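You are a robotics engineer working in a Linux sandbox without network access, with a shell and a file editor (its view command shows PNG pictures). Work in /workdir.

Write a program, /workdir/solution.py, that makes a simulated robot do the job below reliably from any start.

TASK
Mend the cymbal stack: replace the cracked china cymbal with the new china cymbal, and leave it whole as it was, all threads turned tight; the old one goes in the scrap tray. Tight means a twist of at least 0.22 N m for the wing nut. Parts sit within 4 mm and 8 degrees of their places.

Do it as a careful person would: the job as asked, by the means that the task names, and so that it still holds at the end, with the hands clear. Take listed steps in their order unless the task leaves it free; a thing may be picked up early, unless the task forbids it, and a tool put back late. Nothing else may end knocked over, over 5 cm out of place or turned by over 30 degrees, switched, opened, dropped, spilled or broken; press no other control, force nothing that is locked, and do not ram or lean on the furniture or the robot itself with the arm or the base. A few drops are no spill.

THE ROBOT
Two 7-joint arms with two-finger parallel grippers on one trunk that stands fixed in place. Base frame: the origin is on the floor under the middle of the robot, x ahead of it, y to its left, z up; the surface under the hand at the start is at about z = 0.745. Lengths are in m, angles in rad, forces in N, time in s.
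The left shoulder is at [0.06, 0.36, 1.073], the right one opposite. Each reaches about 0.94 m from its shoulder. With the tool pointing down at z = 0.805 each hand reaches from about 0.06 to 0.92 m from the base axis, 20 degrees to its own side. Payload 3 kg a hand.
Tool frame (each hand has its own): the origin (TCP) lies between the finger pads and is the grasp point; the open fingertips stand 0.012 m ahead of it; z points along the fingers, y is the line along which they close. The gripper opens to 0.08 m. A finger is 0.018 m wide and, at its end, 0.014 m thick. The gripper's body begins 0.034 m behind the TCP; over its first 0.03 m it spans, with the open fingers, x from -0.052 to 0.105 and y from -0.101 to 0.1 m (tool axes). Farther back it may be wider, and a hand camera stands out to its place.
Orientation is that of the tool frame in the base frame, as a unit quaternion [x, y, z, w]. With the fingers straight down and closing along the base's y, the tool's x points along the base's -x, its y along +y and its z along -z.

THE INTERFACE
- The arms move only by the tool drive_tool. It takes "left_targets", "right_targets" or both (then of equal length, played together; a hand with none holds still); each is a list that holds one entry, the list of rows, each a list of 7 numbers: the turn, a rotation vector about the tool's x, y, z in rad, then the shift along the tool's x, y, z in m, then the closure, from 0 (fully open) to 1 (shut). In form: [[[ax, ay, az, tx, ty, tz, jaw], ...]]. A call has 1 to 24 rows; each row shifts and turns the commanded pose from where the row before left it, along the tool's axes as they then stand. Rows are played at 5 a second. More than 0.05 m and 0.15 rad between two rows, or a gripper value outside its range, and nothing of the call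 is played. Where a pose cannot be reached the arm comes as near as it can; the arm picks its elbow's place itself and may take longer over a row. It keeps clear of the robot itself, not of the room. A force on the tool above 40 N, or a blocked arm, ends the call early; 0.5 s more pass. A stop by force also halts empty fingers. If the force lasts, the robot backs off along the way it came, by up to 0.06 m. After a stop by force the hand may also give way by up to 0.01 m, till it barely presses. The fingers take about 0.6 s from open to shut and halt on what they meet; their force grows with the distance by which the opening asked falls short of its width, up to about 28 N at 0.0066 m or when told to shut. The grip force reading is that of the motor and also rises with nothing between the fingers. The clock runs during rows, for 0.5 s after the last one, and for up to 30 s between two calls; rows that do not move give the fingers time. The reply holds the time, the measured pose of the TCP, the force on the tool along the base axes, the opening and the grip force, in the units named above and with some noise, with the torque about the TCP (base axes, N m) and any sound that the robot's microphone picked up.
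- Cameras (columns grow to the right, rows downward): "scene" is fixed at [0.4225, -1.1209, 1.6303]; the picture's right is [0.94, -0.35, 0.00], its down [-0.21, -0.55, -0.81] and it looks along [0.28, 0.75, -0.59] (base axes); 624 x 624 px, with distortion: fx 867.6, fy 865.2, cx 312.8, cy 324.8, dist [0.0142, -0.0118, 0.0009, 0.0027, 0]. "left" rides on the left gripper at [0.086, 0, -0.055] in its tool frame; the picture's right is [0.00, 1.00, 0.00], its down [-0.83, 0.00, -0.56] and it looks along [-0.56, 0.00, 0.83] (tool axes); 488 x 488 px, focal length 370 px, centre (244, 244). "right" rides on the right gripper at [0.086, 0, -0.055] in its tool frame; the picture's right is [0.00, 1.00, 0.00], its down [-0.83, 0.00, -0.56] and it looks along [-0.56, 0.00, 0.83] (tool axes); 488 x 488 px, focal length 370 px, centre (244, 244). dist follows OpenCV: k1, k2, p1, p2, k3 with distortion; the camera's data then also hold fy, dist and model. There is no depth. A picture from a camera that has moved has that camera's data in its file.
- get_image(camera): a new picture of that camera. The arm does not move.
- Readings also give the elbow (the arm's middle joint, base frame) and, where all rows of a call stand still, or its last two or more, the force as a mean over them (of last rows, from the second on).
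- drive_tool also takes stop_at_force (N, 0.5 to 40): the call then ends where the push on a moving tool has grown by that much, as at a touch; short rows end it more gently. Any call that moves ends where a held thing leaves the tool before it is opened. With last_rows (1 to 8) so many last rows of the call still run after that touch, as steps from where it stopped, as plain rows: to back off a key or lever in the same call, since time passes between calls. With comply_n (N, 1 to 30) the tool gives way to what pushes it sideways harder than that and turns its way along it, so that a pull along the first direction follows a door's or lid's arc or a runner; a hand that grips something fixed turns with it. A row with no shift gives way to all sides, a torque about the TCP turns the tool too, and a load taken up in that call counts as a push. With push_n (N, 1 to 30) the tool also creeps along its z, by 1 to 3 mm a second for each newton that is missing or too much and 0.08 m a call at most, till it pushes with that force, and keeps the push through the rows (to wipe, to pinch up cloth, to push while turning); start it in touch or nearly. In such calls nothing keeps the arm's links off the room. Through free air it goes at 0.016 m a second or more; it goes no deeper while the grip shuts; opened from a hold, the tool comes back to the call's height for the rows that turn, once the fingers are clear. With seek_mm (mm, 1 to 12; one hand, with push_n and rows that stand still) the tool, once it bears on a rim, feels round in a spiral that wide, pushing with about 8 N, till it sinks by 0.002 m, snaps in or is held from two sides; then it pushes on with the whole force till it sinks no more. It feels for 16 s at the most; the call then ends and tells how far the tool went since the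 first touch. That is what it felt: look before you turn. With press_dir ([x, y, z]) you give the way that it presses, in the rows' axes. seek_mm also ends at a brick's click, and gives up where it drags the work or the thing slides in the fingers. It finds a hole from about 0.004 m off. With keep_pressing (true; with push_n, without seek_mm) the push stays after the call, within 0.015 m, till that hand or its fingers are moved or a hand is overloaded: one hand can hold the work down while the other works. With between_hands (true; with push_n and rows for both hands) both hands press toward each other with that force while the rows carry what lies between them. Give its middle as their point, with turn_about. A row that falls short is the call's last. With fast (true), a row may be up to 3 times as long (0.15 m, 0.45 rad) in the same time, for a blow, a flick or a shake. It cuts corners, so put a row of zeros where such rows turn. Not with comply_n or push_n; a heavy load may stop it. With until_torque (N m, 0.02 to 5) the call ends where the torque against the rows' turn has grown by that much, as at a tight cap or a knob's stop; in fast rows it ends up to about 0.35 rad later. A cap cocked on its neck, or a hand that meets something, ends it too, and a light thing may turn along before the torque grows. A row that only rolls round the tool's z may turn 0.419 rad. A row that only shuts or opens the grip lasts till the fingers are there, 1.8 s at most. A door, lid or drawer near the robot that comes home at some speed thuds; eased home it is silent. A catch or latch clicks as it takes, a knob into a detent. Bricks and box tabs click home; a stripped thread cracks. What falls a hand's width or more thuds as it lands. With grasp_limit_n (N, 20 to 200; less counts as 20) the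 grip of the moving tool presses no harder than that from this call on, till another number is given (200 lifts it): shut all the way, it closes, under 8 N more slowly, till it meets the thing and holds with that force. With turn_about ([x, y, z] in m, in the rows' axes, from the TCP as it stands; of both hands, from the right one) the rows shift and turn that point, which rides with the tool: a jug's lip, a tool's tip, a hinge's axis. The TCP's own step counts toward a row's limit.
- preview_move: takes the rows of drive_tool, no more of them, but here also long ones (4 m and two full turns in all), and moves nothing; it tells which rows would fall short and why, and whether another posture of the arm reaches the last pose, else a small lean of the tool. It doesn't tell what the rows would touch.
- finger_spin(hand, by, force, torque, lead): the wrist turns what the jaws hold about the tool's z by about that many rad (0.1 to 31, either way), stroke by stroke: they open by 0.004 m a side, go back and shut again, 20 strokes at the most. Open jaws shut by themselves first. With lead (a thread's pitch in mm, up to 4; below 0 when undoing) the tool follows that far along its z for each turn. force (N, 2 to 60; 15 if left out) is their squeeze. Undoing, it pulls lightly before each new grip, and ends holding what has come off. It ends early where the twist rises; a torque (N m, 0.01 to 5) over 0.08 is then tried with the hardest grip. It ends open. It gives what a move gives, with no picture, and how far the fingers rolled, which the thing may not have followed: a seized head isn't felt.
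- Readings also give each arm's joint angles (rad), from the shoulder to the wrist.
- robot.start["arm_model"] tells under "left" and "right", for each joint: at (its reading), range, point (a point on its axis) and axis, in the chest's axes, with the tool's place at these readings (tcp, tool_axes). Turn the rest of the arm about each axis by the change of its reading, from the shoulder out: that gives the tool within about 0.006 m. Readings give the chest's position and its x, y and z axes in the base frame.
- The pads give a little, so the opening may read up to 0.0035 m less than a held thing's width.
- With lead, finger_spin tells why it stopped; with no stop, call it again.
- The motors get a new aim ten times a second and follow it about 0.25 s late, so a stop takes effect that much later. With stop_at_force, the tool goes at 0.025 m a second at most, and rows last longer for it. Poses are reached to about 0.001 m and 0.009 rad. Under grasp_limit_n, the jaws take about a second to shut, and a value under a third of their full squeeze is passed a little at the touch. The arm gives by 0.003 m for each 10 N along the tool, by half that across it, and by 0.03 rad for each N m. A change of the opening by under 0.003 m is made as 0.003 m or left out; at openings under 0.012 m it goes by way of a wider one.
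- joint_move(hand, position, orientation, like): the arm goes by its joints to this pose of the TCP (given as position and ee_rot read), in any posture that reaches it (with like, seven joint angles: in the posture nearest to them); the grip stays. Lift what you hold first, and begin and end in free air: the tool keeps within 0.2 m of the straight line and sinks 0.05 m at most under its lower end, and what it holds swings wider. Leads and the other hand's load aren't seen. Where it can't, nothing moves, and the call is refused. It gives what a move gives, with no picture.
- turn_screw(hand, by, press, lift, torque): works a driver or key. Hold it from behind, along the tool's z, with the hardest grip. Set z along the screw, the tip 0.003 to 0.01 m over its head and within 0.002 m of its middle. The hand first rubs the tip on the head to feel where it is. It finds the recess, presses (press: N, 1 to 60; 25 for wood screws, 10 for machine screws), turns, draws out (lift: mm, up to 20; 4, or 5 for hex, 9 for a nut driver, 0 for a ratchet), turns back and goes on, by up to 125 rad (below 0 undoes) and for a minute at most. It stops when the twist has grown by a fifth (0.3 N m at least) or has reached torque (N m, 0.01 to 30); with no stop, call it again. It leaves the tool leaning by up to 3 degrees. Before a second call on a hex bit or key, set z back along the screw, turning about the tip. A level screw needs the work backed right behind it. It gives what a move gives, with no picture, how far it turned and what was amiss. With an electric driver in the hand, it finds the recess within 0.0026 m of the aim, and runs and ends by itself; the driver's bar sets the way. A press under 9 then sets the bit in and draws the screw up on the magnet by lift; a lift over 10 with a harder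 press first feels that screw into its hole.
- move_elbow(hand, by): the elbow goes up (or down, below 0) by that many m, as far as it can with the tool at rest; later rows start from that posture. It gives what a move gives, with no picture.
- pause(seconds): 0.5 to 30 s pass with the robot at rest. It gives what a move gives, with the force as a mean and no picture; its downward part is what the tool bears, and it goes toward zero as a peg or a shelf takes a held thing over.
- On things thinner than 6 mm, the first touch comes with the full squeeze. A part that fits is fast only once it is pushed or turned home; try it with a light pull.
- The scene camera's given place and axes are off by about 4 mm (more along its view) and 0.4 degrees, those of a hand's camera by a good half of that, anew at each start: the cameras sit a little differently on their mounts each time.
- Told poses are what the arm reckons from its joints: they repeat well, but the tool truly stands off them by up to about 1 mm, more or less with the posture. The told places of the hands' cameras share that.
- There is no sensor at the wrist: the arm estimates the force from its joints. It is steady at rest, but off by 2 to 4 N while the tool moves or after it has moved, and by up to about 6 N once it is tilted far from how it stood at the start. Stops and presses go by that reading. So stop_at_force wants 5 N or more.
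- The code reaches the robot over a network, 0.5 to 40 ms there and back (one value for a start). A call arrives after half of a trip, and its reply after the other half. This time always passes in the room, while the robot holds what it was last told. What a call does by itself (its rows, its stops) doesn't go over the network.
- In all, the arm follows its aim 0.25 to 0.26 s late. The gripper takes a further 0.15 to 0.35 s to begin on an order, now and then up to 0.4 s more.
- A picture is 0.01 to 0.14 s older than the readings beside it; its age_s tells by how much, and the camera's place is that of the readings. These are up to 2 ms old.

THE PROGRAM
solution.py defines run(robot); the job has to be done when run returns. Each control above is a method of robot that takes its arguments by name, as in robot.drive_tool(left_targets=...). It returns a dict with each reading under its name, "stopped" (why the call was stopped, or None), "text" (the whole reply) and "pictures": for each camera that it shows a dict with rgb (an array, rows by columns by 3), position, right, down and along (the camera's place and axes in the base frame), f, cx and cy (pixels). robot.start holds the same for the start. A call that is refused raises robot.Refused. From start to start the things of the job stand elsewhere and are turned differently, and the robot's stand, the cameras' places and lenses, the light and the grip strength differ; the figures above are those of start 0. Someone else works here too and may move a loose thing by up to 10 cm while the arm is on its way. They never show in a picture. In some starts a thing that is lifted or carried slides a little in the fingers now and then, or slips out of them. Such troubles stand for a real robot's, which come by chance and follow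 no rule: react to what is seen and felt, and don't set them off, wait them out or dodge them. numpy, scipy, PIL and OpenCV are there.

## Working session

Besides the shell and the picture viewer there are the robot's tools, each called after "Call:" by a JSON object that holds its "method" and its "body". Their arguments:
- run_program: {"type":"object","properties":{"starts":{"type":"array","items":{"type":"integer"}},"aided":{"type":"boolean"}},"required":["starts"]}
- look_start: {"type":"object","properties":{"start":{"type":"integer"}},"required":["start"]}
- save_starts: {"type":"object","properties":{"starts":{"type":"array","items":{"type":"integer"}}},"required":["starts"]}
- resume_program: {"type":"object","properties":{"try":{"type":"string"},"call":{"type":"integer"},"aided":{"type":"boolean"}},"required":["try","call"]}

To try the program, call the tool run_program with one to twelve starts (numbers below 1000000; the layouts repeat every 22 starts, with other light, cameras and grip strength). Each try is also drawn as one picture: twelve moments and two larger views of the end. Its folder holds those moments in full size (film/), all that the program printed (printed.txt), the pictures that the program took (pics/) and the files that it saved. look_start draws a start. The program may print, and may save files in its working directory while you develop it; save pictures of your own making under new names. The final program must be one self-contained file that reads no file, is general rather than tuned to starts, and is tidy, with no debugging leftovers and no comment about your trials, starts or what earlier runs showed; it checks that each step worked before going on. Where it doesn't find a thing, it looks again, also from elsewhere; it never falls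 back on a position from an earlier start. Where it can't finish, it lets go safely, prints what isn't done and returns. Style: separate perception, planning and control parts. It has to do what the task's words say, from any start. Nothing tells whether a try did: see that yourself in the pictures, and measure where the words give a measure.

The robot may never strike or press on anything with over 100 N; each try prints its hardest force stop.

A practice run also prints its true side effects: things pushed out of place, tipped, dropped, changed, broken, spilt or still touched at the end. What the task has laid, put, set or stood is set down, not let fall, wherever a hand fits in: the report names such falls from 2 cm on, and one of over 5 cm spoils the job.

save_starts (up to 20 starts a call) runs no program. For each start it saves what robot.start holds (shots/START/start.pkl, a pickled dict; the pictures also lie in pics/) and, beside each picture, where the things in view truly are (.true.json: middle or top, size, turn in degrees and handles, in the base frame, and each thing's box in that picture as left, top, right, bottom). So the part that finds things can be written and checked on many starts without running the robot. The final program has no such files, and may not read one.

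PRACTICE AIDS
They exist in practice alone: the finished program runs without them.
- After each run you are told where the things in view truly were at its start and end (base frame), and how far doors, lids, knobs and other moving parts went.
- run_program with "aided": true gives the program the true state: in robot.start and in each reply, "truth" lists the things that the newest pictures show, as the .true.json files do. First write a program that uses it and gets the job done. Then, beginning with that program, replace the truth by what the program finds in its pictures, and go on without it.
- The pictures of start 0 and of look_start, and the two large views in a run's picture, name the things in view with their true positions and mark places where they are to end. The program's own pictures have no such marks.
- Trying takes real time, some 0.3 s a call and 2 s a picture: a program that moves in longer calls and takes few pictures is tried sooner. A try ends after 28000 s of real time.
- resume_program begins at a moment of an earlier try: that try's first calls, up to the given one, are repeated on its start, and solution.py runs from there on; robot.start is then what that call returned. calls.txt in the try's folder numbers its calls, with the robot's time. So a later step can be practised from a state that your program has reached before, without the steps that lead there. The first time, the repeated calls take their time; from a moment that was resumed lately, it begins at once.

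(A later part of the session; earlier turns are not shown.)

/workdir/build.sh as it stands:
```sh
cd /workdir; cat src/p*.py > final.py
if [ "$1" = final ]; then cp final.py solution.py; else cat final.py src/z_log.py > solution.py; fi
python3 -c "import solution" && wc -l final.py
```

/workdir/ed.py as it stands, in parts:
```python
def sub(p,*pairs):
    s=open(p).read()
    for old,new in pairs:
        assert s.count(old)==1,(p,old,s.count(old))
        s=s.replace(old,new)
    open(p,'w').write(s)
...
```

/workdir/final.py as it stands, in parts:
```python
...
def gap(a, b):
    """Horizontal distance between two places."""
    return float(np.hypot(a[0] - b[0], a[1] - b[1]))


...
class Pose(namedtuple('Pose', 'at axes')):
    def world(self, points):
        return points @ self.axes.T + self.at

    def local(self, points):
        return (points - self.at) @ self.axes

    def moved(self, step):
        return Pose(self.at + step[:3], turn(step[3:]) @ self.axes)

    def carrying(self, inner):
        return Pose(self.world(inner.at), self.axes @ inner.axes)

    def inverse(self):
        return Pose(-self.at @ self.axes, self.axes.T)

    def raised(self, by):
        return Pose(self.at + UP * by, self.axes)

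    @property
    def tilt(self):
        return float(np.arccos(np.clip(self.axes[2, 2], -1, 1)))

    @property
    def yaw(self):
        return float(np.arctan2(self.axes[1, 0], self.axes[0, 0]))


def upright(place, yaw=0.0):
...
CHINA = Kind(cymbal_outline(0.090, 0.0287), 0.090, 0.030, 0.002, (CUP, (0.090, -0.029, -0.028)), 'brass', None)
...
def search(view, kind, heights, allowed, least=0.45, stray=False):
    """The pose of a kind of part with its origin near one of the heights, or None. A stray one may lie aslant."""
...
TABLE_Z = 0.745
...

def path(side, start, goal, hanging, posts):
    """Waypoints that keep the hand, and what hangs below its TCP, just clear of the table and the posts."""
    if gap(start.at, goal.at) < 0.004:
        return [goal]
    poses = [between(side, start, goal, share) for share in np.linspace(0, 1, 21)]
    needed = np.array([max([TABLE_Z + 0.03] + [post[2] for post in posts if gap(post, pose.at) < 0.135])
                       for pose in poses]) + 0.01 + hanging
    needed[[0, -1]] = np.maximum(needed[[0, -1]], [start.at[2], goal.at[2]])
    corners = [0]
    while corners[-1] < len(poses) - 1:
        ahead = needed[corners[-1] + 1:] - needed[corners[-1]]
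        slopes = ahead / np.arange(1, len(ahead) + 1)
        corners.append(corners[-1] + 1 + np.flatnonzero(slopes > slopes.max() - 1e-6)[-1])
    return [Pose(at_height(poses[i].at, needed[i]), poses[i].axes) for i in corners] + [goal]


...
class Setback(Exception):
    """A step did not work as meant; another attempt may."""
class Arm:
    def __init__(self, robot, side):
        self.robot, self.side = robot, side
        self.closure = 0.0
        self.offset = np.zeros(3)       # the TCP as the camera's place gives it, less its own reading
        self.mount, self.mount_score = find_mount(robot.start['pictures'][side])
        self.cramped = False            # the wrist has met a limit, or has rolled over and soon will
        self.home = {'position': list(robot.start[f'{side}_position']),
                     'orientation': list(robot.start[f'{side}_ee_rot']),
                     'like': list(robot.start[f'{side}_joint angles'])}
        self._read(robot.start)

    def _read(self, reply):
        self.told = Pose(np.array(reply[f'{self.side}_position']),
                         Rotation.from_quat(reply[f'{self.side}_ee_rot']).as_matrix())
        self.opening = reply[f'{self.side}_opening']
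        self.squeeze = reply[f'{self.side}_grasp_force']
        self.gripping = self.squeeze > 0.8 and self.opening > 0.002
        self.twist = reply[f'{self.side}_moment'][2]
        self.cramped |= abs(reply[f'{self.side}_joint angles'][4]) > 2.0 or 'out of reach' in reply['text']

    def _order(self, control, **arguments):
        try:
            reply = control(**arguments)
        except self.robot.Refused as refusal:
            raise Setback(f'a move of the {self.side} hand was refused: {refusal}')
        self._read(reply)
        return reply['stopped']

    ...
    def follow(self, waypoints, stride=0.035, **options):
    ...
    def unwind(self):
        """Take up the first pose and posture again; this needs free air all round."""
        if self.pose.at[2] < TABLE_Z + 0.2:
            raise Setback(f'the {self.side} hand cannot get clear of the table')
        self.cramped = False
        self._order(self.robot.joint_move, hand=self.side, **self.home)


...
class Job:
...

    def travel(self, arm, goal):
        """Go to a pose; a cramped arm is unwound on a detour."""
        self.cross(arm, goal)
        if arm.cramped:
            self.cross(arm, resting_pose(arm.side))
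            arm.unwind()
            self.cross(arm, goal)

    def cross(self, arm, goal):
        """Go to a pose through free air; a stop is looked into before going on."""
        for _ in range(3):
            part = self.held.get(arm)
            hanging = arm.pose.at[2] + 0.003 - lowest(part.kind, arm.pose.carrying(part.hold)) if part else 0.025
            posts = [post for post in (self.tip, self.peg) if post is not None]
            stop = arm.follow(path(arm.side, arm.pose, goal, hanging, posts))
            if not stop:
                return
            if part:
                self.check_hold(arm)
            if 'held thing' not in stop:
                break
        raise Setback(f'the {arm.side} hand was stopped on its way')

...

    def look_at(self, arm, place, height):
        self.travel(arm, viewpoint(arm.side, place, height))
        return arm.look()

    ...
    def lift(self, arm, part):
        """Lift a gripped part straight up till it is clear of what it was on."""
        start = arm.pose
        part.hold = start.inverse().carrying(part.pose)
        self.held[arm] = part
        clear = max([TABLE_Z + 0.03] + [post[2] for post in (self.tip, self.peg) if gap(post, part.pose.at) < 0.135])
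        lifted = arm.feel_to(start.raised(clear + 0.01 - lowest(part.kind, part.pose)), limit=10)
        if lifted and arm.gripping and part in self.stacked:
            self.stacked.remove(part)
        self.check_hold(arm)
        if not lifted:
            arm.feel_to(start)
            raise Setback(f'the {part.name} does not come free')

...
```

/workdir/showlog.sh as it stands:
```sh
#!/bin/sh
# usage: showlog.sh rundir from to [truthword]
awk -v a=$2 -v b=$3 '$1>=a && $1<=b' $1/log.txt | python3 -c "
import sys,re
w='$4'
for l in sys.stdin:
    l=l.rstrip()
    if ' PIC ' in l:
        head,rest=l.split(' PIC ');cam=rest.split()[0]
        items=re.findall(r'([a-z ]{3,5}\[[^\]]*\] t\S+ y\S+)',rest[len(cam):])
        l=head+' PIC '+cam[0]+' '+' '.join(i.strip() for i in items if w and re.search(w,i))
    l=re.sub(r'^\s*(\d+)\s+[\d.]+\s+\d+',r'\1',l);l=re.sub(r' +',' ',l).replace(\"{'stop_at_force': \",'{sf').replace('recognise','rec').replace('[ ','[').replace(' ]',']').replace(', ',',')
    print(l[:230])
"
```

View /workdir/runs/036_start63/film.png

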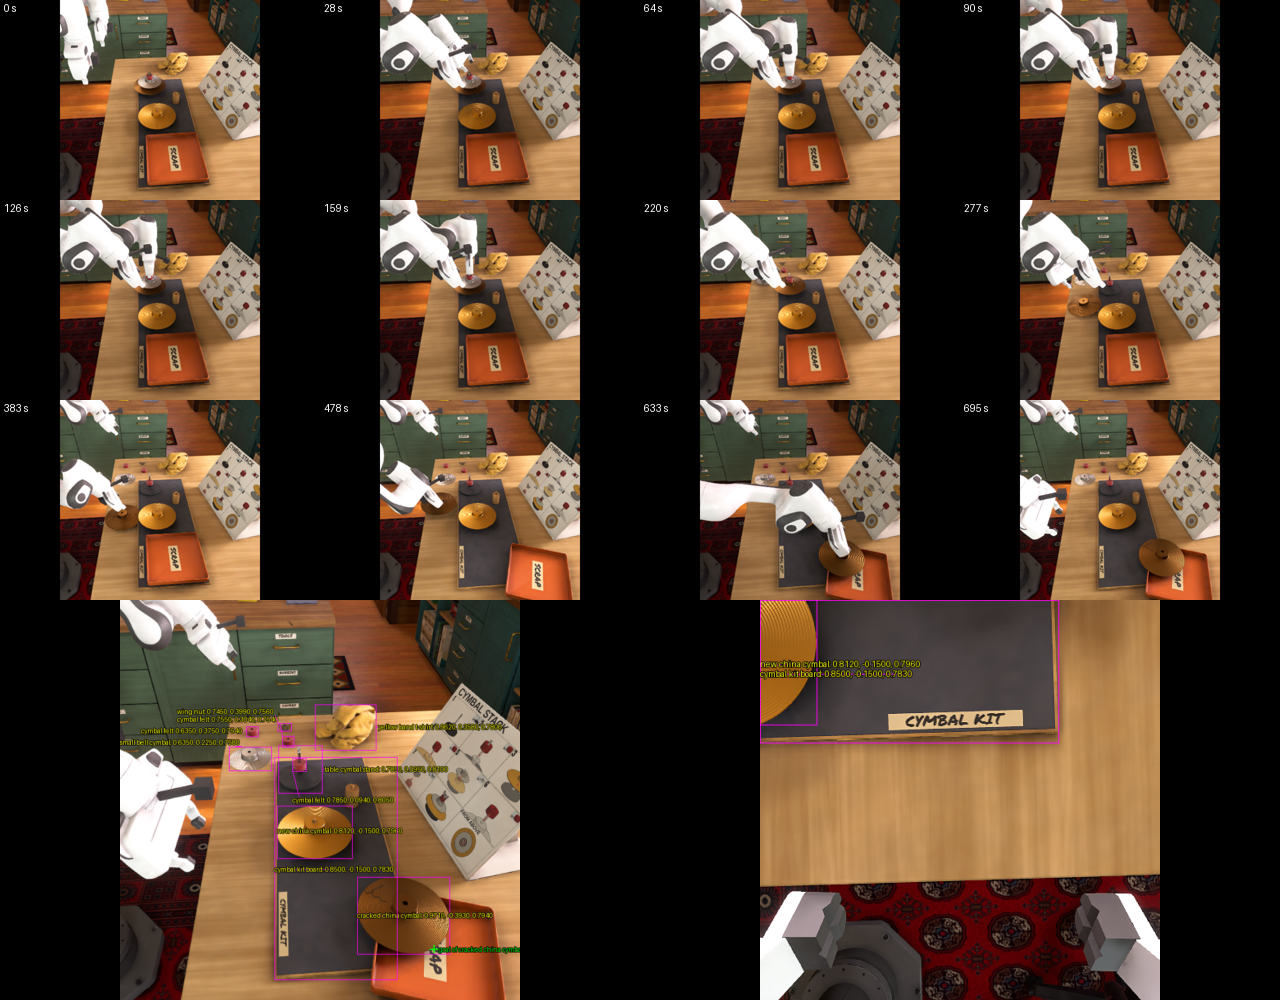

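```bash
cd /workdir; for x in "70 284 294" "69 400 409" "66 298 305" "68 198 207" "63 318 324"; do set -- $x; echo "== $1"; ./showlog.sh runs/036_start$1 $2 $3 | grep -v "PIC\|fit \|search" | sed 's/ F \[[^]]*\] Mz [-0-9.]*//' | cut -c1-190; done; python3 - <<'EOF'
import re,glob
for f in sorted(glob.glob('/workdir/runs/036_*/log.txt')):
    js={'l':[], 'r':[]}
    for l in open(f):
        m=re.search(r'\s([lr]) \d+ \[.* j \[([-\d.]+), ([-\d.]+)\]',l)
        if m: js[m[1]].append((float(m[2]),float(m[3])))
    print(f.split('/')[-2], {k:(min(a for a,b in v),max(a for a,b in v),min(b for a,b in v)) for k,v in js.items()})
EOF
```

```text
== 70
284 l 10 [782. 95.5 818.3] y-3.49 j [-1.073,0.127] w 0.0495 25.2 {sf8}
285 l 1 [782.3 95.6 817.] y-3.49 j [-1.073,0.127] w 0.0794 0.1
285 >> sight_stack
286 l 4 [782.6 94.7 916.6] y-3.50 j [-0.935,0.267] w 0.0794 0.0
287 >> put_on middle felt
287 >> fetch middle felt
287 >> sight_stack
288 l 2 [782.5 95.9 916.4] y-3.49 j [-0.937,0.257] w 0.0794 0.0
289 >> locate middle felt
290 l 12 [632.7 373.2 843.9] y-3.12 j [-2.332,0.024] w 0.0794 0.0
291 l 7 [600. 380.3 999.6] y-3.10 j [-2.281,-0.407] w 0.0794 0.0
292 l 0 [521. 289.7 1073.6] y0.00 j [0.021,1.052] w 0.0794 0.0 {'hand': 'left','position': [0.5212,0.2897,1.0739],'orientation': [0.0,1.0,0.0,0.0],'like': [0.066,-0.244,0.08,2.334,0.023,1.05
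293 l 24 [620.6 363.5 869.1] y-2.78 j [-0.401,-0.243] w 0.0794 0.1
294 l 5 [633.1 373.3 843.7] y-3.12 j [-0.475,-0.405] w 0.0794 0.1
== 69
400 l 8 [630.7 276. 779.] y-3.28 j [-1.014,0.077] w 0.0482 34.9 {sf8}
402 l 6 [631.3 275.6 771.7] y-3.29 j [-1.019,0.07] w 0.0482 35.0 {sf8}
403 l 1 [631.3 275.6 770.6] y-3.29 j [-1.021,0.068] w 0.0799 0.0
405 l 3 [631.1 275.5 821.1] y-3.29 j [-0.895,0.159] w 0.0799 0.1
405 >> locate bell cymbal
406 l 4 [631.6 275.6 850.] y-3.29 j [-2.248,0.03] w 0.0799 0.1
407 l 8 [599.9 378.8 999.8] y-3.10 j [0.291,-0.01] w 0.0799 0.1
408 l 0 [575.1 354. 1051.1] y-0.00 j [0.009,1.0] w 0.0799 0.0 {'hand': 'left','position': [0.5751,0.3538,1.0515],'orientation': [0.0,1.0,0.0,0.001],'like': [0.016,-0.075,-0.003,2.211,0.0,1.0
409 l 24 [623.2 287.8 878.8] y-2.82 j [-0.304,-0.164] w 0.0799 0.0
== 66
298 l 24 [641.4 356.1 885.8] y-3.49 j [-1.051,-0.187] w 0.06 0.0 {sf12}
299 l 7 [641.4 355.8 915.3] y-3.49 j [-1.031,-0.072] w 0.06 0.2 {sf12}
299 >> free_hand
299 >> put_on middle felt
299 >> fetch middle felt
299 >> sight_stack
300 l 11 [780.4 96. 915.7] y-3.49 j [-0.948,0.255] w 0.06 0.0
301 >> locate middle felt
302 l 12 [642.1 355.6 843.6] y-3.16 j [-2.307,0.023] w 0.06 0.0
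303 l 7 [599.2 381.5 999.3] y-3.10 j [0.412,-0.005] w 0.06 0.1
304 l 0 [455.7 247.6 1074.1] y-0.00 j [0.072,1.07] w 0.06 0.0 {'hand': 'left','position': [0.4553,0.2474,1.0737],'orientation': [0.001,1.0,0.0,0.0],'like': [0.112,-0.424,0.155,2.496,0.072,1.
305 l 24 [620.6 343.1 868.5] y-2.80 j [-0.436,-0.248] w 0.06 0.1
== 68
198 l 2 [696.4 322.1 771.3] y-3.20 j [-2.244,0.084] w 0.08 0.2
199 l 1 [695.9 322.2 771.4] y-3.20 j [-2.248,0.086] w 0.0494 41.6
199 >> lift bell cymbal
200 l 10 [696. 321.9 812.] y-3.20 j [-2.11,0.012] w 0.0494 42.3 {sf10}
201 >> set_down
202 l 4 [681.1 325.6 811.4] y-3.20 j [-2.166,0.031] w 0.0494 41.9
203 l 9 [599.1 379.4 999.6] y-3.11 j [0.304,-0.016] w 0.0494 42.5
203 !! SETBACK a move of the left hand was refused: it found no way there; nothing moved
203 >> free_hand
204 l 8 [682.6 324.6 815.9] y-3.19 j [-2.18,0.028] w 0.0494 42.9
205 l 8 [599.2 379.5 1000.4] y-3.11 j [0.269,-0.009] w 0.0494 41.8
205 !! SETBACK a move of the left hand was refused: it found no way there; nothing moved
206 l 24 [598.9 379. 930.2] y-3.11 j [-1.763,-0.096] w 0.0494 41.8 {sf8}
207 l 24 [598.7 378.9 859.2] y-3.11 j [-2.335,0.065] w 0.0494 41.8 {sf8}
== 63
318 r 1 [610.5 -50.6 776.9] y3.65 j [-0.642,-0.449] w 0.0498 27.9
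318 >> lift cracked china
319 r 10 [610.9 -50.7 818.2] y3.65 j [-0.723,-0.374] w 0.0498 27.6 {sf10}
320 >> set_down
321 r 21 [957.3 -407.6 836.8] y3.12 j [-0.522,0.644] w 0.0498 27.6 ['right hand out of reach,approached as far as the arm can: row 17 (row 17: the arm is stre']
322 r 14 [599.5 -379.2 1000.6] y3.10 j [0.349,-0.012] w 0.0492 26.9
322 !! SETBACK a move of the right hand was refused: it found no way there; nothing moved
322 >> free_hand
322 >> free_hand
323 r 13 [616.8 -47.4 816.4] y3.65 j [-1.993,0.072] w 0.0492 26.6
324 r 15 [616.8 -48.3 779.9] y3.65 j [-2.14,0.124] w 0.0492 26.7 {sf8} ['stopped in row 15 (right hand): the force on the tool changed by as much as was asked; the']
036_start63 {'l': (-0.894, 0.347, -0.581), 'r': (-2.155, 0.475, -0.499)}
036_start64 {'l': (-1.012, 0.597, -0.55), 'r': (-0.923, 0.157, -0.264)}
036_start65 {'l': (-0.838, 0.419, -0.574), 'r': (-0.536, -0.044, -0.326)}
036_start66 {'l': (-2.307, 0.62, -0.572), 'r': (-0.621, 0.126, -0.391)}
036_start67 {'l': (-1.211, 0.494, -0.583), 'r': (-0.723, 0.185, -0.401)}
036_start68 {'l': (-2.555, 0.471, -0.576), 'r': (-0.597, 0.002, -0.141)}
036_start69 {'l': (-2.248, 0.45, -0.578), 'r': (-0.826, 0.106, -0.353)}
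036_start70 {'l': (-2.332, 0.464, -0.565), 'r': (-0.447, -0.017, -0.386)}
```

```bash
cd /workdir; python3 - <<'EOF'
from ed import sub
sub('src/p3_plan.py',
('''def path(side, start, goal, hanging, posts):
    """Waypoints that keep the hand, and what hangs below its TCP, just clear of the table and the posts."""
''','''def clear_height(place, radius, posts):
    """The height at which a thing of that radius clears what lies on the table, and the posts with their cymbals."""
    reach = max(radius, 0.035) + CHINA.radius + 0.01
    return max([TABLE_Z + 0.03] + [post[2] for post in posts if gap(post, place) < reach])


def path(side, start, goal, radius, hanging, posts):
    """Waypoints that keep the hand, and a thing of that radius that hangs below its TCP, just clear."""
'''),
('''    needed = np.array([max([TABLE_Z + 0.03] + [post[2] for post in posts if gap(post, pose.at) < 0.135])
                       for pose in poses]) + 0.01 + hanging
''','''    needed = np.array([clear_height(pose.at, radius, posts) for pose in poses]) + 0.01 + hanging
'''))
sub('src/p4_arm.py',
("""        self.cramped = False            # the wrist has met a limit, or has rolled over and soon will
""","""        self.cramped = False            # a joint has met its limit, or the wrist has rolled over and soon will
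"""),
("or 'out of reach' in reply['text']","or 'at its end' in reply['text']"),
('''        """Take up the first pose and posture again; this needs free air all round."""
        if self.pose.at[2] < TABLE_Z + 0.2:
            raise Setback(f'the {self.side} hand cannot get clear of the table')
        self.cramped = False
        self._order(self.robot.joint_move, hand=self.side, **self.home)
''','''        """Take up the first pose and posture again, if the hand is high up and there is a way."""
        if self.pose.at[2] > TABLE_Z + 0.2:
            self.cramped = False
            with suppress(Setback):
                self._order(self.robot.joint_move, hand=self.side, **self.home)
'''))
sub('src/p5_job.py',
('''    def travel(self, arm, goal):
        """Go to a pose; a cramped arm is unwound on a detour."""
        self.cross(arm, goal)
        if arm.cramped:
''','''    @property
    def posts(self):
        return [post for post in (self.tip, self.peg) if post is not None]

    def travel(self, arm, goal):
        """Go to a pose; a cramped arm with an empty hand is unwound on a detour."""
        self.cross(arm, goal)
        if arm.cramped and arm not in self.held:
'''),
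('''            posts = [post for post in (self.tip, self.peg) if post is not None]
            stop = arm.follow(path(arm.side, arm.pose, goal, hanging, posts))
''','''            stop = arm.follow(path(arm.side, arm.pose, goal, part.kind.radius if part else 0, hanging, self.posts))
'''),
('''    def look_at(self, arm, place, height):
''','''    def look_at(self, arm, place, height):
        height = max(height, clear_height(place, 0, self.posts) + 0.05 - place[2])
'''),
('''        clear = max([TABLE_Z + 0.03] + [post[2] for post in (self.tip, self.peg) if gap(post, part.pose.at) < 0.135])
''','''        clear = clear_height(part.pose.at, part.kind.radius, self.posts)
'''))
EOF
sh build.sh; grep -h "at its e" runs/036*/log.txt | head -3 | cut -c1-250; grep -h "at its end" runs/036*/calls.txt | head -2; awk 'length>120' final.py | head; python3 -m pyflakes final.py 2>&1 | head
```

```text
1321 final.py
 395  668.1  851    r 9 [ 948.8 -386.8  898. ] y3.54 F [-2.1, 1.0, -1.6] Mz -0.04 j [-0.417, 0.866] w 0.0801 0.0  ['right hand out of reach, approached as far as the arm can: row 6 (row 6: joint 7 at its en']
 396  669.1  852    r 19 [ 948.1 -386.2  891.8] y3.55 F [-1.1, 1.5, -0.6] Mz 0.01 j [-0.506, 0.895] w 0.0801 0.1 {'stop_at_force': 8} ['right hand out of reach, approached as far as the arm can: row 2 (row 2: joint 7 at its en']
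 397  671.4  853    r 24 [ 947.4 -388.2  877.9] y3.58 F [0.2, 2.0, 0.0] Mz -0.07 j [-0.639, 0.857] w 0.0801 0.1 {'stop_at_force': 8} ['right hand out of reach, approached as far as the arm can: row 9 (row 9: joint 7 at its en']
python3.13: No module named pyflakes
```

```bash
cd /workdir; ./showlog.sh runs/036_start65 570 713 "wing" | grep -v "^[0-9]* l [0-9]* .*[0-9]$" | sed 's/ F \[[^]]*\]//; s/ j \[[^]]*\]//' | cut -c1-170 | tail -42; grep -h "twist" runs/036_start68/printed.txt | tail -1 | rev | cut -c1-200 | rev
```

```text
615 PIC l wing [786,145,864] t0 y-103.0
615 fit rec [786. 145.7 866.] d [0. -0.1 0.2] tilt 0.0 yaw 76 score 0.65 seen 1.00 tier 0
618 l 24 [786. 144.8 869.8] y0.78 Mz -0.15 w 0.0146 44.2 {'until_torque': 0.4} ['stopped in row 4 (left hand): the torque grew by the amount asked; the commanded pose is 
621 PIC l wing [786,145,864] t0 y-106.0
621 fit rec [786. 146.2 865.6] d [0. 0.3 -0.4] tilt 0.0 yaw 75 score 0.63 seen 1.00 tier 0
623 >> twist_nut
685 PIC l wing [786,145,864] t0 y-168.0
685 fit rec [786. 146.2 866.1] d [0. 0.3 0.9] tilt 0.0 yaw 13 score 0.68 seen 1.00 tier 0
689 >> twist_nut
699 PIC l wing [786,145,864] t0 y-168.0
699 fit rec [786.1 145.9 865.9] d [0.2 0. -0.2] tilt 0.0 yaw 13 score 0.64 seen 1.00 tier 0
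702 >> twist_nut
713 r 2 [601. -379.3 999.7] y3.11 Mz -0.24 w 0.08 0.1bash: rev: command not found
bash: rev: command not found
```

```bash
cd /workdir; python3 - <<'EOF'
import ast,re,collections
src=open('final.py').read(); t=ast.parse(src)
words=collections.Counter(re.findall(r'[A-Za-z_]\w*',src))
names=set()
for n in ast.walk(t):
    if isinstance(n,(ast.FunctionDef,ast.ClassDef)): names.add(n.name)
    elif isinstance(n,ast.Name) and isinstance(n.ctx,ast.Store): names.add(n.id)
    elif isinstance(n,ast.Attribute) and isinstance(n.ctx,ast.Store): names.add(n.attr)
    elif isinstance(n,ast.alias): names.add(n.asname or n.name)
    elif isinstance(n,ast.arg): names.add(n.arg)
print('used once:',[n for n in names if words[n]<2])
# unused locals / args
for f in ast.walk(t):
    if isinstance(f,ast.FunctionDef):
        st={n.id for n in ast.walk(f) if isinstance(n,ast.Name) and isinstance(n.ctx,ast.Store)}|{a.arg for a in f.args.args}
        ld={n.id for n in ast.walk(f) if isinstance(n,ast.Name) and isinstance(n.ctx,ast.Load)}
        if st-ld-{'_','self'}: print(f.name, st-ld)
EOF
grep -n -i "trial\|start [0-9]\|debug\|truth\|open(" final.py; grep -n "print(" final.py
```

```text
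used once: ['run']
finger_outline {'eye'}
tray_outline {'eye'}
1316:            print(f'Gave up {name}: {setback}. Not done:', ', '.join(name for name, _ in steps[index:]))
1319:        print(f'The stack is mended, its nut bore {min(job.twists):.2f} N m, and the cracked china is in the tray.')
```

```bash
cd /workdir; cp -r src src_v5; sh build.sh
```

```text
1321 final.py
```

Call:
{"method": "run_program", "body": {"starts": [108,109,110,111,112,113,114,115,116,117,118,119]}}

```text
start 108: the program ran to its end; ended at 834 s after 609 calls; force stops 0; side effects: none; picture: runs/037_start108/film.png
truly, at the start (base frame, m): cymbal felt middle [0.785, 0.195, 0.845], turned -90.0 degrees; new china cymbal middle [0.81, -0.05, 0.796], turned -90.0 degrees; small bell cymbal middle [0.785, 0.195, 0.823], turned -90.0 degrees; wing nut middle [0.785, 0.195, 0.865], turned -90.0 degrees; cracked china cymbal middle [0.785, 0.195, 0.801], turned -90.0 degrees; scrap top [0.865, -0.277, 0.758], turned -90.0 degrees; table cymbal stand middle [0.785, 0.195, 0.81], turned -90.0 degrees
truly, at the end (base frame, m): cymbal felt middle [0.785, 0.195, 0.844], turned -95.0 degrees; new china cymbal middle [0.786, 0.196, 0.8], turned -92.0 degrees; small bell cymbal middle [0.786, 0.194, 0.822], turned -92.0 degrees; wing nut middle [0.785, 0.195, 0.864], turned 71.0 degrees; cracked china cymbal middle [0.864, -0.278, 0.773], turned -140.0 degrees; scrap top [0.865, -0.277, 0.758], turned -90.0 degrees; table cymbal stand middle [0.785, 0.195, 0.81], turned -91.0 degrees; scrap tray middle [0.865, -0.277, 0.766], turned -90.0 degrees; yellow band t-shirt middle [0.962, 0.458, 0.78], its own corners (two of the hem, then the upper outer ends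) [[1.004, 0.484, 0.746], [0.965, 0.447, 0.746], [0.849, 0.485, 0.746], [0.932, 0.494, 0.746]], the middle of its top edge [0.93, 0.479, 0.803], 16% lying open
The stack is mended, its nut bore 0.55 N m, and the cracked china is in the tray.
calls 609 sim 834.0 real 1835 twist 0.55 after 53 deg | twist 0.73 after 18 deg

start 109: the program ran to its end; ended at 769 s after 562 calls; force stops 0; side effects: none; picture: runs/037_start109/film.png
truly, at the start (base frame, m): cymbal felt middle [0.785, 0.145, 0.845], turned -90.0 degrees; new china cymbal middle [0.81, -0.1, 0.796], turned -90.0 degrees; small bell cymbal middle [0.785, 0.145, 0.823], turned -90.0 degrees; wing nut middle [0.785, 0.145, 0.865], turned -90.0 degrees; cracked china cymbal middle [0.785, 0.145, 0.801], turned -90.0 degrees; scrap top [0.865, -0.327, 0.758], turned -90.0 degrees; table cymbal stand middle [0.785, 0.145, 0.81], turned -90.0 degrees; cymbal kit board middle [0.85, -0.1, 0.783], turned -90.0 degrees; yellow band t-shirt middle [0.962, 0.408, 0.78], its own corners (two of the hem, then the upper outer ends) [[1.004, 0.435, 0.746], [0.964, 0.398, 0.746], [0.849, 0.435, 0.746], [0.932, 0.444, 0.746]], the middle of its top edge [0.93, 0.429, 0.803], 16% lying open; scrap tray middle [0.865, -0.327, 0.766], turned -90.0 degrees
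truly, at the end (base frame, m): cymbal felt middle [0.786, 0.146, 0.844], turned -93.0 degrees; new china cymbal middle [0.787, 0.145, 0.8], turned -93.0 degrees; small bell cymbal middle [0.787, 0.145, 0.822], turned -93.0 degrees; wing nut middle [0.786, 0.145, 0.864], turned -44.0 degrees; cracked china cymbal middle [0.864, -0.327, 0.773], turned -137.0 degrees; scrap top [0.865, -0.327, 0.758], turned -90.0 degrees; scrap tray middle [0.865, -0.327, 0.766], turned -90.0 degrees; table cymbal stand middle [0.786, 0.145, 0.81], turned -91.0 degrees; yellow band t-shirt middle [0.962, 0.408, 0.78], its own corners (two of the hem, then the upper outer ends) [[1.004, 0.435, 0.746], [0.964, 0.398, 0.746], [0.849, 0.435, 0.746], [0.932, 0.444, 0.746]], the middle of its top edge [0.93, 0.429, 0.803], 16% lying open
The stack is mended, its nut bore 0.47 N m, and the cracked china is in the tray.
calls 562 sim 769.0 real 1655 twist 0.51 after 41 deg | twist 0.47 after 12 deg

start 110: the program ran to its end; ended at 758 s after 531 calls; force stops 0; side effects: none; picture: runs/037_start110/film.png
truly, at the start (base frame, m): cymbal felt middle [0.785, 0.095, 0.845], turned -90.0 degrees; new china cymbal middle [0.81, -0.15, 0.796], turned -90.0 degrees; small bell cymbal middle [0.785, 0.095, 0.823], turned -90.0 degrees; wing nut middle [0.785, 0.095, 0.865], turned -90.0 degrees; cracked china cymbal middle [0.785, 0.095, 0.801], turned -90.0 degrees; scrap top [0.865, -0.377, 0.758], turned -90.0 degrees; cymbal kit board middle [0.85, -0.15, 0.783], turned -90.0 degrees; scrap tray middle [0.865, -0.377, 0.766], turned -90.0 degrees; table cymbal stand middle [0.785, 0.095, 0.81], turned -90.0 degrees
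truly, at the end (base frame, m): cymbal felt middle [0.786, 0.096, 0.844], turned -93.0 degrees; new china cymbal middle [0.787, 0.095, 0.8], turned -91.0 degrees; small bell cymbal middle [0.788, 0.094, 0.822], turned -84.0 degrees; wing nut middle [0.786, 0.095, 0.864], turned -51.0 degrees; cracked china cymbal middle [0.865, -0.377, 0.773], turned -136.0 degrees; scrap top [0.865, -0.377, 0.758], turned -90.0 degrees; scrap tray middle [0.865, -0.377, 0.766], turned -90.0 degrees; table cymbal stand middle [0.786, 0.095, 0.81], turned -91.0 degrees; cymbal kit board middle [0.85, -0.15, 0.783], turned -90.0 degrees; yellow band t-shirt middle [0.962, 0.358, 0.78], its own corners (two of the hem, then the upper outer ends) [[1.004, 0.384, 0.746], [0.964, 0.347, 0.746], [0.849, 0.385, 0.746], [0.932, 0.394, 0.746]], the middle of its top edge [0.93, 0.379, 0.803], 16% lying open
The stack is mended, its nut bore 0.35 N m, and the cracked china is in the tray.
calls 531 sim 757.8 real 1568 slide5 | 273:middle felt is not between fingers | twist 0.35 after 19 deg | twist 0.37 after 6 deg

start 111: the program ran to its end; ended at 802 s after 583 calls; force stops 0; side effects: none; picture: runs/037_start111/film.png
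truly, at the start (base frame, m): cymbal felt middle [0.785, 0.095, 0.845], turned -90.0 degrees; new china cymbal middle [0.81, -0.15, 0.796], turned -90.0 degrees; small bell cymbal middle [0.785, 0.095, 0.823], turned -90.0 degrees; wing nut middle [0.785, 0.095, 0.865], turned -90.0 degrees; cracked china cymbal middle [0.785, 0.095, 0.801], turned -90.0 degrees; scrap top [0.865, -0.377, 0.758], turned -90.0 degrees; table cymbal stand middle [0.785, 0.095, 0.81], turned -90.0 degrees; cymbal kit board middle [0.85, -0.15, 0.783], turned -90.0 degrees; scrap tray middle [0.865, -0.377, 0.766], turned -90.0 degrees
truly, at the end (base frame, m): cymbal felt middle [0.787, 0.094, 0.844], turned -83.0 degrees; new china cymbal middle [0.787, 0.094, 0.8], turned -93.0 degrees; small bell cymbal middle [0.787, 0.093, 0.822], turned -94.0 degrees; wing nut middle [0.786, 0.094, 0.864], turned -112.0 degrees; cracked china cymbal middle [0.864, -0.377, 0.773], turned -137.0 degrees; scrap top [0.865, -0.377, 0.758], turned -90.0 degrees; scrap tray middle [0.865, -0.377, 0.766], turned -90.0 degrees; table cymbal stand middle [0.786, 0.094, 0.81], turned -92.0 degrees; cymbal kit board middle [0.85, -0.15, 0.783], turned -90.0 degrees; yellow band t-shirt middle [0.962, 0.358, 0.78], its own corners (two of the hem, then the upper outer ends) [[1.004, 0.384, 0.746], [0.964, 0.347, 0.746], [0.849, 0.385, 0.746], [0.932, 0.394, 0.746]], the middle of its top edge [0.93, 0.379, 0.803], 16% lying open
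The stack is mended, its nut bore 0.48 N m, and the cracked china is in the tray.
calls 583 sim 802.4 real 1859 twist 0.15 after 66 deg | twist 0.70 after 26 deg | twist 0.48 after 7 deg

start 112: the program ran to its end; ended at 789 s after 575 calls; force stops 0; side effects: none; picture: runs/037_start112/film.png
truly, at the start (base frame, m): cymbal felt middle [0.835, 0.195, 0.845], turned -90.0 degrees; new china cymbal middle [0.86, -0.05, 0.796], turned -90.0 degrees; small bell cymbal middle [0.835, 0.195, 0.823], turned -90.0 degrees; wing nut middle [0.835, 0.195, 0.865], turned -90.0 degrees; cracked china cymbal middle [0.835, 0.195, 0.801], turned -90.0 degrees; scrap top [0.915, -0.277, 0.758], turned -90.0 degrees
truly, at the end (base frame, m): cymbal felt middle [0.837, 0.195, 0.844], turned -93.0 degrees; new china cymbal middle [0.837, 0.194, 0.8], turned -92.0 degrees; small bell cymbal middle [0.838, 0.194, 0.822], turned -92.0 degrees; wing nut middle [0.836, 0.194, 0.864], turned -59.0 degrees; cracked china cymbal middle [0.915, -0.276, 0.773], turned -134.0 degrees; scrap top [0.915, -0.277, 0.758], turned -90.0 degrees; table cymbal stand middle [0.836, 0.194, 0.81], turned -91.0 degrees; scrap tray middle [0.915, -0.277, 0.766], turned -90.0 degrees
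The stack is mended, its nut bore 0.59 N m, and the cracked china is in the tray.
calls 575 sim 789.1 real 1838 twist 0.18 after 66 deg | twist 0.59 after 9 deg | twist 0.65 after 11 deg

start 113: the program ran to its end; ended at 823 s after 608 calls; force stops 0; side effects: none; picture: runs/037_start113/film.png
truly, at the start (base frame, m): cymbal felt middle [0.785, 0.145, 0.845], turned -90.0 degrees; new china cymbal middle [0.81, -0.1, 0.796], turned -90.0 degrees; small bell cymbal middle [0.785, 0.145, 0.823], turned -90.0 degrees; wing nut middle [0.785, 0.145, 0.865], turned -90.0 degrees; cracked china cymbal middle [0.785, 0.145, 0.801], turned -90.0 degrees; scrap top [0.865, -0.327, 0.758], turned -90.0 degrees; scrap tray middle [0.865, -0.327, 0.766], turned -90.0 degrees
truly, at the end (base frame, m): cymbal felt middle [0.786, 0.144, 0.844], turned -93.0 degrees; new china cymbal middle [0.787, 0.143, 0.8], turned -92.0 degrees; small bell cymbal middle [0.785, 0.143, 0.822], turned -92.0 degrees; wing nut middle [0.786, 0.144, 0.864], turned -60.0 degrees; cracked china cymbal middle [0.865, -0.327, 0.773], turned -136.0 degrees; scrap top [0.865, -0.327, 0.758], turned -90.0 degrees; scrap tray middle [0.865, -0.327, 0.766], turned -90.0 degrees; table cymbal stand middle [0.786, 0.144, 0.81], turned -92.0 degrees; yellow band t-shirt middle [0.962, 0.408, 0.78], its own corners (two of the hem, then the upper outer ends) [[1.004, 0.434, 0.746], [0.964, 0.397, 0.746], [0.849, 0.435, 0.746], [0.932, 0.444, 0.746]], the middle of its top edge [0.93, 0.429, 0.803], 16% lying open
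The stack is mended, its nut bore 0.34 N m, and the cracked china is in the tray.
calls 608 sim 823.0 real 1898 twist -0.04 after 66 deg | twist 0.34 after 6 deg | twist 0.55 after 25 deg

start 114: the program ran to its end; ended at 956 s after 671 calls; force stops 0; side effects: none; picture: runs/037_start114/film.png
truly, at the start (base frame, m): cymbal felt middle [0.785, 0.095, 0.845], turned -90.0 degrees; new china cymbal middle [0.81, -0.15, 0.796], turned -90.0 degrees; small bell cymbal middle [0.785, 0.095, 0.823], turned -90.0 degrees; wing nut middle [0.785, 0.095, 0.865], turned -90.0 degrees; cracked china cymbal middle [0.785, 0.095, 0.801], turned -90.0 degrees; scrap top [0.865, -0.377, 0.758], turned -90.0 degrees; table cymbal stand middle [0.785, 0.095, 0.81], turned -90.0 degrees
truly, at the end (base frame, m): cymbal felt middle [0.781, 0.096, 0.844], turned -65.0 degrees; new china cymbal middle [0.78, 0.096, 0.799], turned -91.0 degrees; small bell cymbal middle [0.782, 0.096, 0.822], turned -77.0 degrees; wing nut middle [0.782, 0.095, 0.864], turned 74.0 degrees; cracked china cymbal middle [0.866, -0.378, 0.773], turned -135.0 degrees; scrap top [0.864, -0.377, 0.758], turned -90.0 degrees; scrap tray middle [0.864, -0.377, 0.766], turned -90.0 degrees; table cymbal stand middle [0.781, 0.095, 0.81], turned -91.0 degrees; cymbal kit board middle [0.849, -0.15, 0.783], turned -90.0 degrees; yellow band t-shirt middle [0.962, 0.358, 0.78], its own corners (two of the hem, then the upper outer ends) [[1.004, 0.384, 0.746], [0.964, 0.347, 0.746], [0.849, 0.385, 0.746], [0.932, 0.394, 0.746]], the middle of its top edge [0.93, 0.379, 0.803], 16% lying open
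The stack is mended, its nut bore 0.33 N m, and the cracked china is in the tray.
calls 671 sim 956.5 real 1919 slide6 | 381:bell cymbal slipped | 424:top felt slipped | 461:wing nut is not between fingers | 477:grip on wing nut is not as wide as it should be | slide3 | twist 0.34 after 23 deg | twist 0.33 after 14 deg

start 115: the program ran to its end; ended at 798 s after 586 calls; force stops 0; side effects: none; picture: runs/037_start115/film.png
truly, at the start (base frame, m): cymbal felt middle [0.785, 0.145, 0.845], turned -90.0 degrees; new china cymbal middle [0.81, -0.1, 0.796], turned -90.0 degrees; small bell cymbal middle [0.785, 0.145, 0.823], turned -90.0 degrees; wing nut middle [0.785, 0.145, 0.865], turned -90.0 degrees; cracked china cymbal middle [0.785, 0.145, 0.801], turned -90.0 degrees; scrap top [0.865, -0.327, 0.758], turned -90.0 degrees; table cymbal stand middle [0.785, 0.145, 0.81], turned -90.0 degrees; cymbal kit board middle [0.85, -0.1, 0.783], turned -90.0 degrees
truly, at the end (base frame, m): cymbal felt middle [0.781, 0.145, 0.844], turned -96.0 degrees; new china cymbal middle [0.782, 0.144, 0.8], turned -95.0 degrees; small bell cymbal middle [0.782, 0.145, 0.822], turned -97.0 degrees; wing nut middle [0.782, 0.145, 0.864], turned 94.0 degrees; cracked china cymbal middle [0.863, -0.328, 0.773], turned -139.0 degrees; scrap top [0.865, -0.327, 0.758], turned -90.0 degrees; scrap tray middle [0.865, -0.327, 0.766], turned -90.0 degrees; table cymbal stand middle [0.782, 0.145, 0.81], turned -94.0 degrees; yellow band t-shirt middle [0.962, 0.408, 0.78], its own corners (two of the hem, then the upper outer ends) [[1.004, 0.434, 0.746], [0.964, 0.397, 0.746], [0.849, 0.435, 0.746], [0.932, 0.444, 0.746]], the middle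 of its top edge [0.93, 0.429, 0.803], 16% lying open
The stack is mended, its nut bore 0.48 N m, and the cracked china is in the tray.
calls 586 sim 798.1 real 1765 twist 0.48 after 19 deg | twist 0.60 after 60 deg

start 116: the program ran to its end; ended at 748 s after 523 calls; force stops 0; side effects: none; picture: runs/037_start116/film.png
truly, at the start (base frame, m): cymbal felt middle [0.785, 0.095, 0.845], turned -90.0 degrees; new china cymbal middle [0.81, -0.15, 0.796], turned -90.0 degrees; small bell cymbal middle [0.785, 0.095, 0.823], turned -90.0 degrees; wing nut middle [0.785, 0.095, 0.865], turned -90.0 degrees; cracked china cymbal middle [0.785, 0.095, 0.801], turned -90.0 degrees; scrap top [0.865, -0.377, 0.758], turned -90.0 degrees; table cymbal stand middle [0.785, 0.095, 0.81], turned -90.0 degrees; cymbal kit board middle [0.85, -0.15, 0.783], turned -90.0 degrees
truly, at the end (base frame, m): cymbal felt middle [0.783, 0.095, 0.844], turned -92.0 degrees; new china cymbal middle [0.784, 0.095, 0.799], turned -90.0 degrees; small bell cymbal middle [0.784, 0.095, 0.822], turned -93.0 degrees; wing nut middle [0.784, 0.094, 0.864], turned -108.0 degrees; cracked china cymbal middle [0.863, -0.379, 0.773], turned -136.0 degrees; scrap top [0.865, -0.377, 0.758], turned -90.0 degrees; scrap tray middle [0.865, -0.377, 0.766], turned -90.0 degrees; table cymbal stand middle [0.784, 0.094, 0.81], turned -92.0 degrees; cymbal kit board middle [0.85, -0.15, 0.783], turned -90.0 degrees; yellow band t-shirt middle [0.962, 0.358, 0.78], its own corners (two of the hem, then the upper outer ends) [[1.004, 0.384, 0.746], [0.964, 0.347, 0.746], [0.849, 0.385, 0.746], [0.932, 0.394, 0.746]], the middle of its top edge [0.93, 0.379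, 0.803], 16% lying open
The stack is mended, its nut bore 0.47 N m, and the cracked china is in the tray.
calls 523 sim 747.8 real 1499 slide5 | twist 0.85 after 10 deg | twist 0.47 after 7 deg

start 117: the program ran to its end; ended at 795 s after 579 calls; force stops 0; side effects: none; picture: runs/037_start117/film.png
truly, at the start (base frame, m): cymbal felt middle [0.835, 0.195, 0.845], turned -90.0 degrees; new china cymbal middle [0.86, -0.05, 0.796], turned -90.0 degrees; small bell cymbal middle [0.835, 0.195, 0.823], turned -90.0 degrees; wing nut middle [0.835, 0.195, 0.865], turned -90.0 degrees; cracked china cymbal middle [0.835, 0.195, 0.801], turned -90.0 degrees; scrap top [0.915, -0.277, 0.758], turned -90.0 degrees
truly, at the end (base frame, m): cymbal felt middle [0.836, 0.195, 0.844], turned -98.0 degrees; new china cymbal middle [0.835, 0.194, 0.8], turned -91.0 degrees; small bell cymbal middle [0.836, 0.196, 0.822], turned -92.0 degrees; wing nut middle [0.835, 0.195, 0.864], turned -70.0 degrees; cracked china cymbal middle [0.915, -0.277, 0.773], turned -135.0 degrees; scrap top [0.915, -0.277, 0.758], turned -90.0 degrees; table cymbal stand middle [0.835, 0.195, 0.81], turned -91.0 degrees; scrap tray middle [0.915, -0.277, 0.766], turned -90.0 degrees
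The stack is mended, its nut bore 0.46 N m, and the cracked china is in the tray.
calls 579 sim 794.9 real 1816 slide3 | twist -0.09 after 66 deg | twist 0.46 after 16 deg | twist 0.51 after 7 deg

start 118: the program ran to its end; ended at 821 s after 593 calls; force stops 0; side effects: none; picture: runs/037_start118/film.png
truly, at the start (base frame, m): cymbal felt middle [0.785, 0.095, 0.845], turned -90.0 degrees; new china cymbal middle [0.81, -0.15, 0.796], turned -90.0 degrees; small bell cymbal middle [0.785, 0.095, 0.823], turned -90.0 degrees; wing nut middle [0.785, 0.095, 0.865], turned -90.0 degrees; cracked china cymbal middle [0.785, 0.095, 0.801], turned -90.0 degrees; scrap top [0.865, -0.377, 0.758], turned -90.0 degrees; cymbal kit board middle [0.85, -0.15, 0.783], turned -90.0 degrees
truly, at the end (base frame, m): cymbal felt middle [0.784, 0.095, 0.844], turned -76.0 degrees; new china cymbal middle [0.784, 0.094, 0.8], turned -92.0 degrees; small bell cymbal middle [0.784, 0.095, 0.822], turned -82.0 degrees; wing nut middle [0.784, 0.095, 0.864], turned -107.0 degrees; cracked china cymbal middle [0.863, -0.377, 0.773], turned -136.0 degrees; scrap top [0.865, -0.377, 0.758], turned -90.0 degrees; scrap tray middle [0.865, -0.377, 0.766], turned -90.0 degrees; table cymbal stand middle [0.784, 0.095, 0.81], turned -91.0 degrees; cymbal kit board middle [0.85, -0.15, 0.783], turned -90.0 degrees; yellow band t-shirt middle [0.962, 0.358, 0.78], its own corners (two of the hem, then the upper outer ends) [[1.004, 0.384, 0.746], [0.964, 0.347, 0.746], [0.849, 0.385, 0.746], [0.932, 0.394, 0.746]], the middle of its top edge [0.93, 0.379, 0.803], 16% lying open
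The stack is mended, its nut bore 0.33 N m, and the cracked china is in the tray.
calls 593 sim 821.0 real 1832 302:bell cymbal slipped | 335:top felt is not between fingers | twist 0.05 after 66 deg | twist 0.33 after 9 deg | twist 0.41 after 9 deg

start 119: the program ran to its end; ended at 791 s after 502 calls; force stops 0; side effects: none; picture: runs/037_start119/film.png
truly, at the start (base frame, m): cymbal felt middle [0.785, 0.095, 0.845], turned -90.0 degrees; new china cymbal middle [0.81, -0.15, 0.796], turned -90.0 degrees; small bell cymbal middle [0.785, 0.095, 0.823], turned -90.0 degrees; wing nut middle [0.785, 0.095, 0.865], turned -90.0 degrees; cracked china cymbal middle [0.785, 0.095, 0.801], turned -90.0 degrees; scrap top [0.865, -0.377, 0.758], turned -90.0 degrees; cymbal kit board middle [0.85, -0.15, 0.783], turned -90.0 degrees; table cymbal stand middle [0.785, 0.095, 0.81], turned -90.0 degrees; scrap tray middle [0.865, -0.377, 0.766], turned -90.0 degrees
truly, at the end (base frame, m): cracked china cymbal middle [0.864, -0.377, 0.773], turned -136.0 degrees; scrap top [0.865, -0.377, 0.758], turned -90.0 degrees; scrap tray middle [0.865, -0.377, 0.766], turned -90.0 degrees; cymbal kit board middle [0.85, -0.15, 0.783], turned -90.0 degrees; yellow band t-shirt middle [0.962, 0.358, 0.78], its own corners (two of the hem, then the upper outer ends) [[1.004, 0.384, 0.746], [0.964, 0.347, 0.746], [0.849, 0.385, 0.746], [0.932, 0.394, 0.746]], the middle of its top edge [0.93, 0.379, 0.803], 16% lying open
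Gave up tightening the wing nut: the grip on the wing nut is not as wide as it should be. Not done: tightening the wing nut
calls 502 sim 790.6 real 1054 131:top felt slipped | 379:wing nut slipped | 403:wing nut is not between fingers | 417:grip on wing nut is not as wide as it should be | 432:grip on wing nut is not as wide as it should be | 448:grip on wing nut is not as wide as it should be | 464:grip on wing nut is not as wide as it should be | 482:grip on wing nut is not as wide as it should be | 497:grip on wing nut is not as wide as it should be
```

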